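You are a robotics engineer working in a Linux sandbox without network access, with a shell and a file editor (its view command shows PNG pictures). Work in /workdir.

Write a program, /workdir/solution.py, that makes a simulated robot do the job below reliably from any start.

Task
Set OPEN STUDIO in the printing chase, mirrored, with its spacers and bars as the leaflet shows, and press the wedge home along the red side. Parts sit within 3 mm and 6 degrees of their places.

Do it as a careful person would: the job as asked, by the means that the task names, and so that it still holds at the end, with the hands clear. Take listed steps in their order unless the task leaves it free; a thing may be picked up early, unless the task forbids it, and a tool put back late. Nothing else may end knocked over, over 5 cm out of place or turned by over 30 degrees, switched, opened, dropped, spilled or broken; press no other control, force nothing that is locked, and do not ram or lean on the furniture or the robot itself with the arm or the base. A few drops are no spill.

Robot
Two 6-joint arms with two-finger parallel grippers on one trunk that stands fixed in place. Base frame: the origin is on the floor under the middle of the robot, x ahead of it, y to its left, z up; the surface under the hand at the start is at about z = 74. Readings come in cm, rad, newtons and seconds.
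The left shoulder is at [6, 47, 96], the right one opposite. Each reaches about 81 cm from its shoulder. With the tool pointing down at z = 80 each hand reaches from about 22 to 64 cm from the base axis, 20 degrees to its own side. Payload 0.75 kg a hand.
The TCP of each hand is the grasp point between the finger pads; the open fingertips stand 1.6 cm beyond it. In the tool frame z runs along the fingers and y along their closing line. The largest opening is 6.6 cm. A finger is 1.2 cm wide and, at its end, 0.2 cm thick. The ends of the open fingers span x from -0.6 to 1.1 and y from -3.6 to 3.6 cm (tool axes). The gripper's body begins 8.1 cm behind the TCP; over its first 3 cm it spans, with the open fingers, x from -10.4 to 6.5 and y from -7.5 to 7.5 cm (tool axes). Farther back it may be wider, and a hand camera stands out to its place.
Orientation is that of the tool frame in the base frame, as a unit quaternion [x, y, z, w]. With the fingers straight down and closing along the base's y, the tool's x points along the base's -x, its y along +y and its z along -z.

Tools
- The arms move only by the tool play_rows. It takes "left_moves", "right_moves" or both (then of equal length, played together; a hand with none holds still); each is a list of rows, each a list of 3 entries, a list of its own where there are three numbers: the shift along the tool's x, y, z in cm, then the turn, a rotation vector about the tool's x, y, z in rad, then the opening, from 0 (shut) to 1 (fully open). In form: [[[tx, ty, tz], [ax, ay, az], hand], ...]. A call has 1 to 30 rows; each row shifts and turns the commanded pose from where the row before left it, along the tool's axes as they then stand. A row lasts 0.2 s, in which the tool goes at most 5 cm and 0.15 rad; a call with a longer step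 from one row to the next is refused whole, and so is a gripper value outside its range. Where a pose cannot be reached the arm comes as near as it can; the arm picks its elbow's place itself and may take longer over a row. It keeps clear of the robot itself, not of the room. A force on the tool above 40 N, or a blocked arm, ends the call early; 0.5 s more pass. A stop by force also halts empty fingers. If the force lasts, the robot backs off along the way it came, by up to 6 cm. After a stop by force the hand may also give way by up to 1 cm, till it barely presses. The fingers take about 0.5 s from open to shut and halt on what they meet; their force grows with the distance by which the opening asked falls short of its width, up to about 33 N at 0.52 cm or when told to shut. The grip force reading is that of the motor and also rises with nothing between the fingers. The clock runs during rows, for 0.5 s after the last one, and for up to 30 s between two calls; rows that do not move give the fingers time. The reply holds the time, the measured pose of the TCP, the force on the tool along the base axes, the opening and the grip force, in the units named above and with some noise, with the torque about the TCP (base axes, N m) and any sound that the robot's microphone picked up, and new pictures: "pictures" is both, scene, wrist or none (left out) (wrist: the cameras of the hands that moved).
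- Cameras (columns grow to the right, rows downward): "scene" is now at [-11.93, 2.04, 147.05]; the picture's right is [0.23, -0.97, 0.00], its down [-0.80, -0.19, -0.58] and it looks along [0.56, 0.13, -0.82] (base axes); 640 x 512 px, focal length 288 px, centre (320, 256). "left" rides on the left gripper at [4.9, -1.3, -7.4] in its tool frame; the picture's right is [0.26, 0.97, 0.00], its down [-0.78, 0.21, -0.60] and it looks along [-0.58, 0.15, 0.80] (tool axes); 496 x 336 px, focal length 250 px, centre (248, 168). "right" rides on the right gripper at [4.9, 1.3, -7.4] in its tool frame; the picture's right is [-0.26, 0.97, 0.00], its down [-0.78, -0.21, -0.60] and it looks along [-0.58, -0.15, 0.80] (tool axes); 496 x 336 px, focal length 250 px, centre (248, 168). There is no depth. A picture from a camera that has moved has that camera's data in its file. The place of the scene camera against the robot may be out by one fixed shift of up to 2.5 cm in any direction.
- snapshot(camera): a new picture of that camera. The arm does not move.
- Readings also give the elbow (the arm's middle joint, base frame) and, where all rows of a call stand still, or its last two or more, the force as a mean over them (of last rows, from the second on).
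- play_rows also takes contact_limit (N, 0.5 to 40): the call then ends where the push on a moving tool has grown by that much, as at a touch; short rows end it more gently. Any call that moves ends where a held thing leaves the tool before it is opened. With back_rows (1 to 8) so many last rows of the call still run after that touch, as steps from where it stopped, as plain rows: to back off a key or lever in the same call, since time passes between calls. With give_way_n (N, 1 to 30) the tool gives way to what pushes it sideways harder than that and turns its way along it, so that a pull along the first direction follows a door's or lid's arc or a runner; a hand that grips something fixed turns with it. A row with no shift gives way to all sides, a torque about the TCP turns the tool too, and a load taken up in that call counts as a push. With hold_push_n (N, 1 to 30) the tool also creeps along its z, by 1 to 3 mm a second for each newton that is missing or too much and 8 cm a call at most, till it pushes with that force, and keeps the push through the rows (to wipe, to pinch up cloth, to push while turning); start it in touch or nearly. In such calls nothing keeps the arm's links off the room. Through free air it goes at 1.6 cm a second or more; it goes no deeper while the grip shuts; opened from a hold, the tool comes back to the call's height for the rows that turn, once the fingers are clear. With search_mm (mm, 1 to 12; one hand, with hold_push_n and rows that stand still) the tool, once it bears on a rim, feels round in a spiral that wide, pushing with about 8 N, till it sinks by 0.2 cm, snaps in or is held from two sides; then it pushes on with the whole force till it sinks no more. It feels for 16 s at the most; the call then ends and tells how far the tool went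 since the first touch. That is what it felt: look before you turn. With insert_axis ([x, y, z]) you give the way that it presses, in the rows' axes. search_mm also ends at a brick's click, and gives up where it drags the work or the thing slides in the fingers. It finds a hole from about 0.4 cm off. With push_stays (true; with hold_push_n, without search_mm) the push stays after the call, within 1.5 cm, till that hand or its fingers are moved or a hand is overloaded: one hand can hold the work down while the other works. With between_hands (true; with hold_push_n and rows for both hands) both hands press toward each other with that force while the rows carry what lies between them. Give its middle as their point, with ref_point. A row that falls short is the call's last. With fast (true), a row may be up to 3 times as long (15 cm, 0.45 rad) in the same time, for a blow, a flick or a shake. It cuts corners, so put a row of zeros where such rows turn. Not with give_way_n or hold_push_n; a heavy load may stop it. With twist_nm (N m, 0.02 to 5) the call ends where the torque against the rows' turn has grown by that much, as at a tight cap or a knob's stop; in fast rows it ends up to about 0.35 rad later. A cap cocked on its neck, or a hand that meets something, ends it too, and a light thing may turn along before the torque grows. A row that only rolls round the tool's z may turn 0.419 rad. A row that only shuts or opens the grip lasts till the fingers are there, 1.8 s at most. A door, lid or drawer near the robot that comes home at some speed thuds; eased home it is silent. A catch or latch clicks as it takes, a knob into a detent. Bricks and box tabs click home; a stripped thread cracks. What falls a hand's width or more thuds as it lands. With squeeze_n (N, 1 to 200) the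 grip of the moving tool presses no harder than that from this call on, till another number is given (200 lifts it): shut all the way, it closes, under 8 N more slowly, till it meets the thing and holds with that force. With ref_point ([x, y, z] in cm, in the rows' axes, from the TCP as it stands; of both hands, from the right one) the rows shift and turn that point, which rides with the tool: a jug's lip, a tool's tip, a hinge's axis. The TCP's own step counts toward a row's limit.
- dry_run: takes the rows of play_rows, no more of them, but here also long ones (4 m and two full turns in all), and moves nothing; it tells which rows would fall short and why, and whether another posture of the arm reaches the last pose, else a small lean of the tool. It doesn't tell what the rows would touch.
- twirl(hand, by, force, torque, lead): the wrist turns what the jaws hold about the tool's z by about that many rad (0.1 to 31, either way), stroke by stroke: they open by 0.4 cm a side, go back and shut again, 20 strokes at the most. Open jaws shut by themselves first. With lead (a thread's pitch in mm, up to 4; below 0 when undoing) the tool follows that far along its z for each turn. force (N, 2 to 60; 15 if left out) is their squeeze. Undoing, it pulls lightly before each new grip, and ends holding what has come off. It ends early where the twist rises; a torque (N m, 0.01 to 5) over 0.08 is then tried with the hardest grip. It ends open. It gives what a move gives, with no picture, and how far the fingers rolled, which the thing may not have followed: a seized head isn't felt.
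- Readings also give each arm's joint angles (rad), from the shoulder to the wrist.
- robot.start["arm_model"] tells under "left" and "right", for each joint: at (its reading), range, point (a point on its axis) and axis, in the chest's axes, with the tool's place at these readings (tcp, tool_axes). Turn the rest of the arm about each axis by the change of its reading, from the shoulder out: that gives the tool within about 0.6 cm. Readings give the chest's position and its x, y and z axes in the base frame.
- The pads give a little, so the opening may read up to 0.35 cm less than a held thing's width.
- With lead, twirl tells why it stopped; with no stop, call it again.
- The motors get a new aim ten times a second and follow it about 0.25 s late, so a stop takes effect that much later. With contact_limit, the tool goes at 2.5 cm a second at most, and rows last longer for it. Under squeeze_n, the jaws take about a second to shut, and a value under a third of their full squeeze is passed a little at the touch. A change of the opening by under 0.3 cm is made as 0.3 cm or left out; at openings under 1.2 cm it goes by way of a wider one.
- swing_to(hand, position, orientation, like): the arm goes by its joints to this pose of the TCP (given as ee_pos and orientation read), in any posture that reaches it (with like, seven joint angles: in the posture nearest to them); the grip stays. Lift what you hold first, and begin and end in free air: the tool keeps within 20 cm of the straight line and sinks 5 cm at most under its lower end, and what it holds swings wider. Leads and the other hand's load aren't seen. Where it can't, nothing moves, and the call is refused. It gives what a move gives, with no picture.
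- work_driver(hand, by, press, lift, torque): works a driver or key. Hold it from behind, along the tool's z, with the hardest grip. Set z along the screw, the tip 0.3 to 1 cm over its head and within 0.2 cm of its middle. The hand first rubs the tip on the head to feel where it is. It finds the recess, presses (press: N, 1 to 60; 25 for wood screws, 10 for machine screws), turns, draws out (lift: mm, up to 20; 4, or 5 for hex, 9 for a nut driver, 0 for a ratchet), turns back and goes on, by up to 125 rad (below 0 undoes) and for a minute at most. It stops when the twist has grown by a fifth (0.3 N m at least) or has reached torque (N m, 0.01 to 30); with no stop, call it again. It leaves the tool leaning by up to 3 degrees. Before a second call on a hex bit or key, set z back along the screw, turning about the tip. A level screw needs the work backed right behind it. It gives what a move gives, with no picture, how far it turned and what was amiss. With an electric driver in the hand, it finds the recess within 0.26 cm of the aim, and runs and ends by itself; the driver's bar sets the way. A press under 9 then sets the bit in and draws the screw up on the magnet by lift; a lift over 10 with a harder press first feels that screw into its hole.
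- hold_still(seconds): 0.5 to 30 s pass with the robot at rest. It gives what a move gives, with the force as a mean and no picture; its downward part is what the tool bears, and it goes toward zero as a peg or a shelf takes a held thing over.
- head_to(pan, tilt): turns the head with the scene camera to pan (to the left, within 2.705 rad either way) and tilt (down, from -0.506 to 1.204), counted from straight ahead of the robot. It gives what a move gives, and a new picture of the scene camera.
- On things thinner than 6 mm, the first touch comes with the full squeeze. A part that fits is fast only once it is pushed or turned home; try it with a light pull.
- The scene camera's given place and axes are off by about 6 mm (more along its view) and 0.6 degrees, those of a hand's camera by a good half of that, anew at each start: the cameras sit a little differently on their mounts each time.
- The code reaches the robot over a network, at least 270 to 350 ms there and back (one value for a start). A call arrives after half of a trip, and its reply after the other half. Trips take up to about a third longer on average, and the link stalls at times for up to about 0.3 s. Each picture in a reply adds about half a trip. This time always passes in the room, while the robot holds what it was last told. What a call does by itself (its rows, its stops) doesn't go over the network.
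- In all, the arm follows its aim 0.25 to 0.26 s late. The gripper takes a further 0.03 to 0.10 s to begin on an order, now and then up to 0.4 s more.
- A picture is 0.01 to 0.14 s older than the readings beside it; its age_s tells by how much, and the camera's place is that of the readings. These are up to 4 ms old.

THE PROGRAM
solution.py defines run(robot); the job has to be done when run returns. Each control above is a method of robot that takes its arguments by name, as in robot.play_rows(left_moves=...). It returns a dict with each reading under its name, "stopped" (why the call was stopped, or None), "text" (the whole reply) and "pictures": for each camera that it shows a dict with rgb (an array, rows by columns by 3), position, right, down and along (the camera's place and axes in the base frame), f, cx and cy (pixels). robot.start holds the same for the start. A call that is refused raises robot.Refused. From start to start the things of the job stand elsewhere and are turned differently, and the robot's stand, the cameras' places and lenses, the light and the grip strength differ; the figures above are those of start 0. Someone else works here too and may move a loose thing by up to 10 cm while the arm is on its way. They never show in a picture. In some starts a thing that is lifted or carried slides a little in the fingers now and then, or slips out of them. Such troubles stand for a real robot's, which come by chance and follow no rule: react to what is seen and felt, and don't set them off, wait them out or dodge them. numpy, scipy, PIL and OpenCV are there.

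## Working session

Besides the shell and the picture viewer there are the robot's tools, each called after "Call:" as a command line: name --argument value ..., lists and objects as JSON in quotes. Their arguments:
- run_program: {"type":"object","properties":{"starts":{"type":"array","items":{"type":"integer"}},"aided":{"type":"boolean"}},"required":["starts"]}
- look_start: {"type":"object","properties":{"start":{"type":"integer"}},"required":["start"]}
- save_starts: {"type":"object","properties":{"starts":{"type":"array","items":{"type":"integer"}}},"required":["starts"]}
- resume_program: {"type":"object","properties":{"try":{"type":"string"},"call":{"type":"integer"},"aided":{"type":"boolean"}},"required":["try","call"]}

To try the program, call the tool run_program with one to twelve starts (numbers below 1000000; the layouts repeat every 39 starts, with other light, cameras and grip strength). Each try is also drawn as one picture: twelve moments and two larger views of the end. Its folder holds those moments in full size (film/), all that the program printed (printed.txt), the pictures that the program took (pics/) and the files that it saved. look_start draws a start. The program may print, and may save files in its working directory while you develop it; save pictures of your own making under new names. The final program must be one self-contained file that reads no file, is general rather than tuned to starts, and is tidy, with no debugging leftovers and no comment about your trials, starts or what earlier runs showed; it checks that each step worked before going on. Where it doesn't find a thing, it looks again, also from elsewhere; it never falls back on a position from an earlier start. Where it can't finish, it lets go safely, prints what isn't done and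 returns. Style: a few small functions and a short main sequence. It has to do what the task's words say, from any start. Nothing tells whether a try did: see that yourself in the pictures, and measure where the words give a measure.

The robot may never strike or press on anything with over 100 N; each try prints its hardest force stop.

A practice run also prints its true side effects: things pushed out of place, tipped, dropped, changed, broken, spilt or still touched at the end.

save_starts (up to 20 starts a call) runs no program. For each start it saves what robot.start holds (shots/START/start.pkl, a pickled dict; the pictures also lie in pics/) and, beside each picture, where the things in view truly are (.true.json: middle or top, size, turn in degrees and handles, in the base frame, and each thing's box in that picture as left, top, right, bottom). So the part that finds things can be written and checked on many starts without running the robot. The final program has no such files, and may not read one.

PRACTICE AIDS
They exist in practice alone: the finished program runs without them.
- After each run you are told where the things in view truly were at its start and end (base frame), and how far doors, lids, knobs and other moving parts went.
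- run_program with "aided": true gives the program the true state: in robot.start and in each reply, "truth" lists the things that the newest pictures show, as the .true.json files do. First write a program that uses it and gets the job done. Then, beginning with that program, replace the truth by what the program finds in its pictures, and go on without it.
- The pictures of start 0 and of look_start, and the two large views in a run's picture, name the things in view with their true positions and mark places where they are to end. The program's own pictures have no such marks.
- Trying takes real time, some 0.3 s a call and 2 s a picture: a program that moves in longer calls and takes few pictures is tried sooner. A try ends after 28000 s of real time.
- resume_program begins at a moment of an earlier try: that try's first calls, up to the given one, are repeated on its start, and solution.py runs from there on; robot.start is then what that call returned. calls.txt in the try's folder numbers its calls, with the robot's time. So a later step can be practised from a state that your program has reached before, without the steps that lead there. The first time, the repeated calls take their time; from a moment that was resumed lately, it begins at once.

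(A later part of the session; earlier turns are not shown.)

```bash
cd /workdir && ls && cat e16.py && wc -l solution.py src/*.py
```

```text
an1.py
an10.py
an11.py
an12.py
an13.py
an14.py
an15.py
an16.py
an2.py
an20.py
an21.py
an22.py
an23.py
an24.py
an25.py
an3.py
an30.py
an31.py
an32.py
an33.py
an34.py
an35.py
an36.py
an37.py
an38.py
an39.py
an4.py
an40.py
an41.py
an42.py
an43.py
an44.py
an45.py
an46.py
an47.py
an48.py
an49.py
an5.py
an50.py
an51.py
an52.py
an53.py
an54.py
an55.py
an56.py
an57.py
an58.py
an59.py
an6.py
an7.py
an70.py
an71.py
an72.py
an73.py
an74.py
an75.py
an8.py
an80.py
an81.py
an82.py
an83.py
an84.py
an85.py
an86.py
an87.py
an88.py
an9.py
an90.py
an91.py
an92.py
build.py
calls.py
camerr.py
e.py
e10.py
e11.py
e12.py
e13.py
e14.py
e15.py
e16.py
e2.py
e3.py
e4.py
e5.py
e6.py
e7.py
e8.py
e9.py
e_old.py
e_tmp.py
ed.py
finds.pkl
finger.pkl
finger2.pkl
kin0.py
lint.py
loads.pkl
mkreplay.py
mont.py
montage.py
o1.txt
o2.txt
off.py
pics
replay.py
res.py
resume.py
rp.py
runs
shades.pkl
shots
show.py
solution.py
src
start0
tab.py
v
vis0.py
xlib.py
_fly=Hand.fly;INJ={}
def fly(s,path):
    w=s.world
    if 'rng' not in INJ:
        INJ['rng']=np.random.default_rng(int(abs(s.robot.start['left_ee_pos'][0]*1000+s.robot.start['right_ee_pos'][1]*777)));INJ['due']={int(INJ['rng'].integers(1,7)),int(INJ['rng'].integers(7,15))}
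    if s.held and len(w.forme) in INJ['due'] and s.held.kind==layout()[len(w.forme)][0] and len(path)>3:
        d=np.abs(apply(inv(w.chase.pose),(s.pose_at(path)@s.grasp)[:,:3,3])[:,:2])
        near=np.nonzero((d<INNER+2).all(1))[0]
        if len(path)-1 in near:
            INJ['due'].discard(len(w.forme));k=INJ['rng'].choice(near)
            s.drive(path[:k+1]);s.set_opening(s.held_width+1.5);s.set_opening(0)
            note('!inject',s.held,inv(w.chase.pose)@s.held.pose)
            raise Trouble('injected')
    return _fly(s,path)
Hand.fly=fly
  2442 solution.py
    90 src/dev.py
   137 src/p1_geom.py
   185 src/p2_shapes.py
   382 src/p3_vision.py
   373 src/p4_world.py
   343 src/p5_hand.py
   113 src/p6_survey.py
   281 src/p7_plan.py
   518 src/p8_work.py
  4864 total
```

```bash
cd /workdir && cat src/p8_work.py
```

```text
# ---------------------------------------------------------------- picking up and putting down

PRESS = 0.25                                        # how far a part is sent beyond what it is to touch
TOP_FELT = 1.27                                     # least opening on the wedge's top in a light pinch
PATIENCE = 150                                      # pictures spent on one aim at the most
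FINGER_ROOM = dict(bar=1.25, I=0.85, wedge=0.15)    # how far short of its slot a part is let go


def hover_over(move, thing):
    """Look at a thing from just over its grip, and once more if it is not quite where it was thought."""
    hand, world = move.hand, move.hand.world
    hand.opening, world.focus = OPENING, thing
    for _ in range(2):
        planned = thing.pose
        hand.travel(approach(thing.pose, move.grip, [HOVER])[0])
        hand.see()
        if thing.seen < world.count or thing not in world.things:
            thing.misses = max(thing.misses, 1)
            raise Trouble(f"the {thing.kind} is not where it was")
        change = twist_between(planned, thing.pose)
        if norm(change[3:]) > 0.4 or not hand.reaches(thing.pose @ move.grip):
            raise Trouble(f"the {thing.kind} lies otherwise than it seemed")
        if norm(change[:3]) < 1:
            break


def pick(move, thing, squeeze=200):
    """Go down over a thing and take it."""
    hand, world = move.hand, move.hand.world
    hover_over(move, thing)
    tightness, hand.opening = way_in(hand, thing, move.grip, move.width)
    if tightness >= NEVER:
        raise Trouble(f"no room for the fingers beside the {thing.kind}")
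    hover, near, grip = approach(thing.pose, move.grip, (HOVER, 1.5, 0))
    try:
        hand.settle(near, 0.12)
        if thing.kind == "wedge" and thing.upright:
            check_foot(move, thing)
        hand.settle(grip, 0.12)
        hand.take(thing, move.width, squeeze)
    except Trouble:
        thing.cramped, thing.gauged = thing.fallen and world.in_chase(thing), False
        thing.failures.append(hover)
        hand.line(hover)
        raise


def check_load(hand):
    """Take a picture and make sure that the thing is still in the fingers."""
    hand.see()
    if abs(hand.width - hand.held_width) > 0.4 or hand.held.seen < hand.world.count:
        raise Trouble(f"the {hand.held.kind} does not sit in the fingers as it should")


def check_foot(move, wedge):
    """Pinch the very edge of a wedge that seems to be upright, for its narrow foot looks much like its top."""
    hand, opening = move.hand, move.hand.opening
    for pose in approach(wedge.pose, move.grip, GRIP_DEPTH["wedge"] - np.arange(-0.6, 0.7, 0.3)):
        hand.settle(pose)
        hand.set_opening(0, squeeze_n=10)
        width = hand.width
        note("!foot", width, inv(wedge.pose) @ hand.pose @ inv(FROM_TIPS))
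        hand.set_opening(opening)
        if width > 0.7:
            wedge.detail = np.inf       # no picture is to overrule what was felt
            break
    if 0.7 < width < TOP_FELT:
        wedge.pose = wedge.pose @ turn(X, np.pi)
        if hand.other.held:
            hand.other.grasp = hand.other.grasp @ turn(X, np.pi)
        raise Trouble("the wedge has its foot on the other side")


def withdraw(hand):
    """Rise from what the fingers have let go or pushed, and look at it."""
    hand.rise(HOVER)
    hand.opening = OPENING
    hand.rise(2.5)
    return hand.see()


def put_down(hand, target):
    """Carry the held thing to a pose on the table, let go and look at it."""
    thing, planned = hand.held, hand.grasp
    hand.travel(shift(HOVER * Z) @ target @ inv(planned))
    hand.see()
    pose = target @ inv(hand.grasp)
    if not (hand.reaches(pose) and hand.clearance(pose[None], hand_balls(OPENING))[0] > 0):
        pose = target @ inv(planned)
        pose[2, 3] += TABLE + 0.1 + thing.shape.height(pose @ hand.grasp) - (pose @ hand.grasp)[2, 3]
    hand.line(shift(0.6 * Z) @ pose)
    hand.line(pose, learn=False)
    hand.release(1.0)
    if abs(hand.pose[2, 1]) > 0.4:      # one finger is under the thing
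        hand.rise(2, -hand.pose[:3, 2])
    withdraw(hand)


def stow(hand):
    """Put the held thing down on the nearest free place, the way up that suits the grip."""
    thing, level = hand.held, levelled(DOWN @ hand.grasp)
    thing.staged = False
    spots = free_spots(hand.world, thing, shift(-level[:3, 3]) @ level)
    spots[:, 2, 3] += 0.1
    poses = spots @ inv(hand.grasp)
    costs = reach_cost(hand, poses) + 0.05 * norm(spots[:, :3, 3] - thing.position, axis=1)
    balls = hand_balls(round(hand.held_width + 1.2, 1))
    clear = (k for k in np.argsort(costs)[:(costs < NEVER).sum()] if hand.clearance(poses[k][None], balls)[0] > 0.1)
    for k in itertools.islice(clear, 0, 60, 4):
        with contextlib.suppress(NoWay):
            return put_down(hand, spots[k])
    raise Trouble(f"no free place for the {thing.kind}")


def restage(world, *things):
    """Move the first of the things that can be gripped to where it is easier to take to its seat."""
    for thing in things:
        world.focus = thing
        move = plan_staging(world, thing, work_place(world) @ dict(layout())[thing.kind])
        note("!stage", thing, thing.pose, move.hand, move.cost, move.target)
        if move.cost < NEVER and not thing.cramped:
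            break
    else:
        return drag(world, thing)
    move.hand.make_way()
    pick(move, thing)
    move.hand.rise(HOVER)
    put_down(move.hand, move.target)
    thing.staged = True


def gauge(world, spacer):
    """Feel how wide a spacer is, for it looks the same when it lies on its side."""
    grips, widths, costs = grip_choices(spacer.kind, spacer.pose)
    move = cheapest(world, spacer, (grips, widths, costs + NEVER * (widths > 2)), lambda *_: (0, None))
    if move.cost > 4:
        return restage(world, spacer)
    move.hand.make_way()
    pick(move, spacer, squeeze=10)
    note("!gauge", spacer, move.hand.width, move.width)
    if (move.hand.width > 1.71) != (move.width > 1.75):
        spacer.pose = spacer.pose @ turn(Y, np.pi / 2)
    move.hand.release(1)
    move.hand.rise(HOVER)
    spacer.gauged = True


def hand_over(move, seat):
    """Pass the held wedge to the other hand, which takes it by its top; gives that hand's move to the seat."""
    giver, wedge, world = move.hand, move.hand.held, move.hand.world
    note("!handover", wedge.pose, move.hand, move.cost, move.grip, move.target)
    giver.travel(move.target @ inv(giver.grasp))
    check_load(giver)
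    wedge.held = False
    world.reset(wedge, wedge.pose, TUMBLED * (1.5, 1.5, 2, 0.5, 0.5, 0.5))
    move = plan_seating(world, wedge, seat)
    note("!taking", wedge.pose, move.hand, move.cost, move.grip)
    if move.cost >= NEVER:
        raise Trouble("the other hand cannot take the wedge")
    move.hand.out = True
    pick(move, wedge)
    giver.release(1.5)
    giver.rise(4, -giver.pose[:3, 2])
    giver.park()
    return move


def recover(world):
    """Get the hands free and empty, should a step have gone wrong."""
    for hand in world.hands:
        if hand.held and hand.width < hand.held_width - 0.4:
            thing = hand.held
            note("!dropped", thing, thing.pose)
            hand.release(1)
            thing.misses = 1
        if hand.out and hand.pose[2, 3] < TABLE + 5:
            hand.rise(HOVER)
    for hand in world.hands:
        if hand.held:
            hand.make_way()
            stow(hand)


def persist(aim, tries, step, world, *arguments):
    """Repeat a step till it tells that its aim is met, or till the tries or the patience are used up."""
    cause, count, last = "too many steps", None, world.count + PATIENCE
    for _ in range(tries):
        if world.count > last:
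            break
        try:
            recover(world)
            if count == world.count and world.focus:    # the last try saw nothing new, so look from another side
                look(world, world.focus.position, 12 + 1.5 * world.focus.shape.radius, RANDOM.normal(-0.1, 0.3, 3) + Z)
            count = world.count
            if step(world, *arguments):
                return
        except (Trouble, ValueError, world.robot.Refused) as trouble:
            note("!trouble", trouble, "" if isinstance(trouble, Trouble) else traceback.format_exc())
            cause = trouble
            world.doubt()
    raise Trouble(f"could not {aim} ({cause})")


# ---------------------------------------------------------------- pushing with the fingertips

def reach_in(world, path, opening, **manner):
    """Start the fingertips on a path in the chase's frame; gives the hand and its poses from the third on."""
    cost, hand, poses = plan_push(world, np.array(path), opening, **manner)
    if cost > NEVER / 2:
        raise Trouble("no hand reaches there")
    hand.make_way()
    hand.opening = OPENING
    hand.travel(world.chase.pose @ poses[0])
    hand.see()
    guide = manner.get("touched", world.chase)
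    if guide.seen < world.count - 1:
        see_chase(world)
        raise Trouble(f"the {guide.kind} was out of sight")
    poses = world.chase.pose @ poses
    hand.set_opening(opening)
    hand.settle(poses[1])
    return hand, poses[2:]


def see_chase(world):
    """Look at the chase where it should be, or else search for it."""
    place = world.chase.position
    hand, picture = look(world, place, 22)
    if not (picture and world.shown("chase")):
        find_chase(world, hand or world.hands[0], place)


def in_the_way(world, goal):
    """The loose parts that the chase would run into on its way to a goal."""
    way = twist_between(world.chase.pose, goal)
    lane = Solids([(SHAPES["chase"], nudged(world.chase.pose, way * share)) for share in (0.5, 1)])
    return [thing for thing in world.loose() if lane.distance(apply(thing.pose, thing.shape.corners)).min() < 1.5]


def slide(hand, end, goal, down=0):
    """Move the chase to a goal with a hand that has to go to a pose for that, and ease off."""
    hand.shove(end, down)
    hand.world.slide_chase(shift((hand.pose[:3, 3] - end[:3, 3]) * (1, 1, 0)) @ goal, 0.7)
    hand.ease(0 * Z)


def draw_chase(world):
    """Take the empty chase by its red wall and draw it to the work place; True once it is there."""
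    see_chase(world)
    goal, wall = work_place(world), shift(0, -INNER[1] - 0.6, FLOOR + 0.35)
    note("!chase", world.chase.pose, goal)
    if norm(twist_between(world.chase.pose, goal) * (1, 0.4, 0, 0, 0, 10)) < 1.4:
        return True
    if obstacles := in_the_way(world, goal):
        return restage(world, *obstacles)
    path = [shift(5 * Z) @ wall, shift(1.5 * Z) @ wall, wall, inv(world.chase.pose) @ goal @ wall]
    hand, (grip, end) = reach_in(world, path, 3.4, steady=True)
    hand.settle(grip, 0.2)
    hand.set_opening(0, squeeze_n=200)
    if hand.width > 0.7:
        slide(hand, end, goal)
    hand.set_opening(3.4)
    hand.rise(5)
    return False


def push_chase(world):
    """Push the chase back to where it stood, with two fingertips on its red wall; True once it is there."""
    see_chase(world)
    goal, wall = shift(-0.5 * X) @ world.home, shift(0, -INNER[1] - 1.9, 0.6 - RIM)
    note("!chase", world.chase.pose, goal)
    if world.chase.position[0] > goal[0, 3] - 1.5:
        return True
    if obstacles := in_the_way(world, goal):
        return restage(world, *obstacles)
    before, there = wall @ shift(-0.9 * Y), inv(world.chase.pose) @ goal @ wall
    path = [shift(5 * Z) @ before, shift(1.6 * Z) @ before, before, there, there @ shift(2 * Y)]
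    hand, (down, end, _) = reach_in(world, path, OPENING, facing=turn(Z, np.pi / 2) @ turn(Y, -0.39))
    hand.line(down)
    slide(hand, end, goal, down=3)
    hand.rise(0.9, 0.5 * Z - X)
    hand.rise(5)
    return False


def drag(world, thing):
    """Press the shut fingertips on a thing that cannot be gripped, and slide it to where it has more room."""
    way, top = roomier_place(world, thing), thing.position + thing.shape.height(thing.pose) * Z
    stations = top + np.outer((4, 1, 0), Z)
    path = shift(apply(inv(world.chase.pose), np.r_[stations, [top + way * (1 + 0.3 / norm(way))]]))
    facing = min((turn(Z, angle) for angle in rad([0, 90, 45, 135])),
                 key=lambda facing: plan_push(world, path, 0, facing, True, thing)[0])
    note("!drag", thing, thing.pose, way)
    hand, poses = reach_in(world, path, 0, facing=facing, steady=True, touched=thing)
    touch, end = shift(-0.4 * Z) @ poses
    hand.line(touch, stride=0.4, learn=False)
    hand.shove(end, down=2)
    hand.ease(0 * Z)
    thing.cramped = False
    world.reset(thing, shift(way) @ thing.pose, TUMBLED * (2, 2, 0.5, 0.5, 0.5, 1.5))
    withdraw(hand)


def misfit(world, thing, slot):
    """Shift and turn of a part from its slot, in the chase's frame."""
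    twists = [twist_between(slot, inv(world.chase.pose) @ pose) for pose in thing.pose @ thing.shape.alike]
    return min(twists, key=lambda twist: norm(twist[3:]))


def sits(world, thing, slot):
    """Whether a part is on the chase's floor and near enough to its slot to be pushed home."""
    limits = dict(bar=(0.45, 2.0, 0.3, 0.3, 0.04, 0.12), wedge=(0.45, 0.6, 0.9, 0.3, 0.05, 0.05),
                  I=(1.2, 1.15, 0.35, 0.2, 0.25, 0.3))
    off = np.abs(misfit(world, thing, slot)) / limits.get(thing.kind, (1.2, 0.8, 0.35, 0.2, 0.25, 0.3))
    return off.max() < (1 if thing is world.forme[-1] else 1.5) and thing.misses < 2


def check_part(hand, thing):
    """Rise from a part in the chase, and see from there and from the red side how it lies."""
    first = withdraw(hand)
    _, second = look(hand.world, thing.position, 11 + 1.3 * thing.shape.radius, (-0.8, 0, 1), [hand, hand.other])
    hand.world.examine(thing, first, second or first)


def push_bar(world, bar, slot):
    """Push a bar up against its row with the back of one finger, nearer to the end that lags."""
    off = misfit(world, bar, slot)
    x, home = -np.clip(100 * off[5], -3, 3), slot[1, 3] - bar.shape.half[1]
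    start = home + off[1] + x * off[5] - 0.75
    stations = (start, 5), (start, 1.45), (start + 1.1, 1.35), (start + 0.6, 0.8), (home - 0.1, 0.85), (home - 1, 1)
    hand, poses = reach_in(world, shift([(x, y - 2, FLOOR + z) for y, z in stations]), 4.0)
    for pose in poses:
        hand.line(pose, stride=0.4, learn=False)
    world.slide_chase(world.chase.pose, 0.2)
    world.lodge(bar, slot @ shift(0, -0.1, 0))
    withdraw(hand)
    note("!pushed", bar, misfit(world, bar, slot), bar.seen == world.count, true_misfit(bar.kind, slot))


def press_wedge(world, wedge, slot):
    """Press straight down on the wedge with the shut fingertips, harder and harder, till it snaps home."""
    off = misfit(world, wedge, slot)
    top = (RANDOM.uniform(-3, 3) * wedge.pressed, off[1], wedge.shape.half[2] + max(off[2], 0))
    hand, (touch,) = reach_in(world, slot @ shift(top + np.outer((4, 0.7, 0), Z)), 0, lean_cost=1)
    hand.line(touch, learn=False)
    wedge.pressed = True
    for force in range(6, 40, 4):
        pressed = hand.bear(touch, -force * Z)
        note("!press", force, inv(world.chase.pose) @ hand.pose @ inv(FROM_TIPS), hand.reply[hand.name + "_wrist_force"])
        if world.snapped or not pressed or norm((hand.pose - touch)[:3, 3] * (1, 0.5, 0.6)) > 0.5:
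            break
    hand.ease(0 * Z)
    world.lodge(wedge, slot @ shift(0, -0.15, 0.05))
    check_part(hand, wedge)
    note("!pressed", misfit(world, wedge, slot), wedge.seen == world.count, true_misfit("wedge", slot))


# ---------------------------------------------------------------- setting the parts

def seat_of(kind, slot):
    """Where in the chase a part is let go."""
    return slot @ shift(0, -FINGER_ROOM.get(kind, 0), 0)


def way_to_seat(world, hand, seat, lift):
    """Poses in the chase's frame that bring the held part down beside its seat, then up against its neighbours."""
    half, (x, y, _) = hand.held.shape.half, seat[:3, 3]
    if half[0] > 4:         # a long part goes in one end first
        end = shift(half[0] * hand.side, 0, -half[2])
        tilted, side = seat @ end @ turn(Y, 0.09 * hand.side) @ inv(end), hand.side * X
        return [shift(-0.3 * side + 2.7 * Z) @ tilted, shift(-0.3 * side + 0.5 * Z) @ tilted,
                shift((0.15 + PRESS) * side + 0.5 * Z) @ tilted, shift(0.2 * side + lift * Z) @ seat]
    outlines = [apply(inv(world.chase.pose) @ part.pose, part.shape.corners) for part in world.things if part.placed]
    edge = min([corners[:, 0].min() for corners in outlines if abs(corners[:, 1].mean() - y) < 1.2], default=INNER[0])
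    bar = min([corners[:, 1].min() for corners in outlines if corners[:, 1].mean() > y + 1.2], default=INNER[1])
    left, near = np.clip(edge - half[0] - x, -1.5, 0) - 0.42, np.clip(bar - half[1] - y - 0.25, -0.9, -0.45)
    steps = [(left, near, 2.7), (left, near, lift + 0.1), (PRESS, PRESS, lift)]
    if x - half[0] < 1 - INNER[0]:      # the last of a row meets its neighbour while still over the rim
        steps[1:] = (left, near, 1.65), (PRESS, near, 1.55), (PRESS, near, lift), (0, -0.1, lift)
    elif half[0] < 0.7:                 # a narrow letter would tip if it fell, so it is stood on the floor
        steps = [(left, -0.1, 2.7), (left, -0.1, 0.4), (0.15, 0, 0.25), (PRESS, 0, -PRESS)]
    return list(shift(steps) @ seat)


def line_up(world, move, seat, turned):
    """Hover over a seat and see how the held part sits in the fingers; gives the hand's poses from there on."""
    hand, thing = move.hand, move.hand.held
    for attempt in range(3):
        hover = world.chase.pose @ way_to_seat(world, hand, seat, 0)[0] @ turned @ inv(hand.grasp)
        if attempt and norm(twist_between(hand.pose, hover) * (1, 1, 1, 8, 8, 8)) < 0.8:
            break
        hand.make_way()
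        hand.travel(hover)
        check_load(hand)
        if not (attempt or world.shown("chase")):
            see_chase(world)
    to_hand = turned @ inv(hand.grasp)
    seated = world.chase.pose @ seat @ to_hand
    lift = min(lift_needed(hand, thing, seated, move.width, gap) + more for gap, more in ((0.1, 0), (-0.05, 0.4)))
    poses = world.chase.pose @ np.array(way_to_seat(world, hand, seat, min(lift, 1.5))) @ to_hand
    if lift >= NEVER or not hand.reaches(poses).all():
        raise Trouble(f"the {thing.kind} cannot be set with this grip")
    return poses


def seat_part(world, move, seat):
    """Take the held part to its seat, pack it against its neighbours and let go."""
    hand, thing = move.hand, move.hand.held
    poses = line_up(world, move, seat, inv(world.chase.pose @ seat) @ move.target)
    for pose in poses[:2]:
        hand.settle(pose)
    for pose in poses[2:]:
        hand.line(pose, stride=0.4, learn=False)
        note("pushed", inv(world.chase.pose) @ thing.pose, hand.reply[hand.name + "_wrist_force"])
    push = (poses[-1] - poses[-2])[:3, 3] * (1, 1, 0)
    hand.ease(-0.16 * push / norm(push) - 0.06 * Z)
    note("eased", inv(world.chase.pose) @ thing.pose, hand.reply[hand.name + "_wrist_force"])
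    hand.release(0.5)
    world.slide_chase(world.chase.pose, 0.1)
    world.lodge(thing, seat @ shift(-0.1 * (thing.shape.radius < 4), -0.05, 0.05))
    check_part(hand, thing)


def fetch(world, kind, slot):
    """Take one step toward having a part of this kind in its slot."""
    seat = seat_of(kind, slot)
    loose = [thing for thing in world.all(kind) if not thing.placed]
    if not any(thing.sure for thing in loose):
        traces = [thing for thing in (*loose, world.focus) if thing and thing.kind == kind]
        return search(world, [kind], traces[0].position if traces else world.home[:3, 3])
    strays = [thing for thing in world.loose() if thing.sure and world.in_chase(thing)]
    if strays and (len(strays) > 1 or strays[0].kind != kind):
        return restage(world, *sorted(strays, key=lambda thing: thing.position @ (4, -1, -9)))    # last in, first out
    choices = [thing for thing in strays or loose if thing.sure]
    plan = plan_handover if kind == "wedge" and not choices[0].upright else plan_seating
    move, thing = min(((plan(world, thing, world.chase.pose @ seat), thing) for thing in choices),
                      key=lambda pair: pair[0].cost)
    if kind == "spacer" and not thing.gauged:
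        return gauge(world, thing)
    if move.cost > (NEVER - 1 if thing.staged else 6):
        return restage(world, thing)
    move.hand.make_way()
    pick(move, thing)
    move.hand.rise(HOVER)
    if plan is plan_handover:
        move = hand_over(move, world.chase.pose @ seat)
    world.snapped = False
    seat_part(world, move, seat)
    note("!set", thing, move.hand, move.cost, misfit(world, thing, slot), thing.seen == world.count, true_misfit(kind, slot))
    return world.forme.append(thing)


def check_row(world):
    """Count a part that does not sit in the row being set as loose again, and those after it too."""
    first = max([number + 1 for number, thing in enumerate(world.forme[:-1]) if thing.kind == "bar"], default=0)
    for number, (thing, (_, slot)) in enumerate(zip(world.forme, layout())):
        note("!earlier" if not sits(world, thing, slot) else "", thing, thing.misses, misfit(world, thing, slot))
        if number >= first and not sits(world, thing, slot):
            for later in world.forme[number:]:
                later.placed = later.gauged = False
            del world.forme[number:]
            return


def set_part(world, number):
    """Work on a part of the forme; True once it sits in its slot, a bar against its row, the wedge home."""
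    checkpoint(world)
    if world.snapped and len(world.forme) == len(layout()):
        return True
    check_row(world)
    if len(world.forme) <= number:
        return fetch(world, *layout()[len(world.forme)])
    thing, (kind, slot) = world.forme[number], layout()[number]
    if kind == "bar" and misfit(world, thing, slot)[1] < -0.33:
        return push_bar(world, thing, slot)
    return press_wedge(world, thing, slot) if kind == "wedge" else True


def withdraw_arms(world):
    """Put down whatever is still held and move both hands clear of the work."""
    recover(world)
    for hand in sorted(world.hands, key=lambda hand: not hand.out):
        hand.park()
    return True


# ---------------------------------------------------------------- the job

def fill_chase(world):
    """Find the things, bring the chase within easy reach and set the parts in the leaflet's order."""
    persist("find the things", 3, survey, world)
    persist("draw the chase nearer", 12, draw_chase, world)
    for number, (kind, _) in enumerate(layout()):
        persist(f"set the {kind}, part {number + 1} of {len(layout())}", 24, set_part, world, number)


def return_chase(world):
    """Push the chase back to its place, and see that the wedge has stayed home."""
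    if world.home is not None:
        persist("push the chase back", 8, push_chase, world)
    if len(world.forme) == len(layout()):
        persist("keep the wedge home", 6, set_part, world, len(layout()) - 1)


def clear_hands(world):
    persist("move the hands clear", 3, withdraw_arms, world)


def run(robot):
    world = World(robot)
    for work in (fill_chase, return_chase, clear_hands):
        try:
            work(world)
        except Exception as trouble:        # whatever has failed, the hands are still to be cleared
            note("!failed", traceback.format_exc())
            print(f"Not done: {trouble}.")
```

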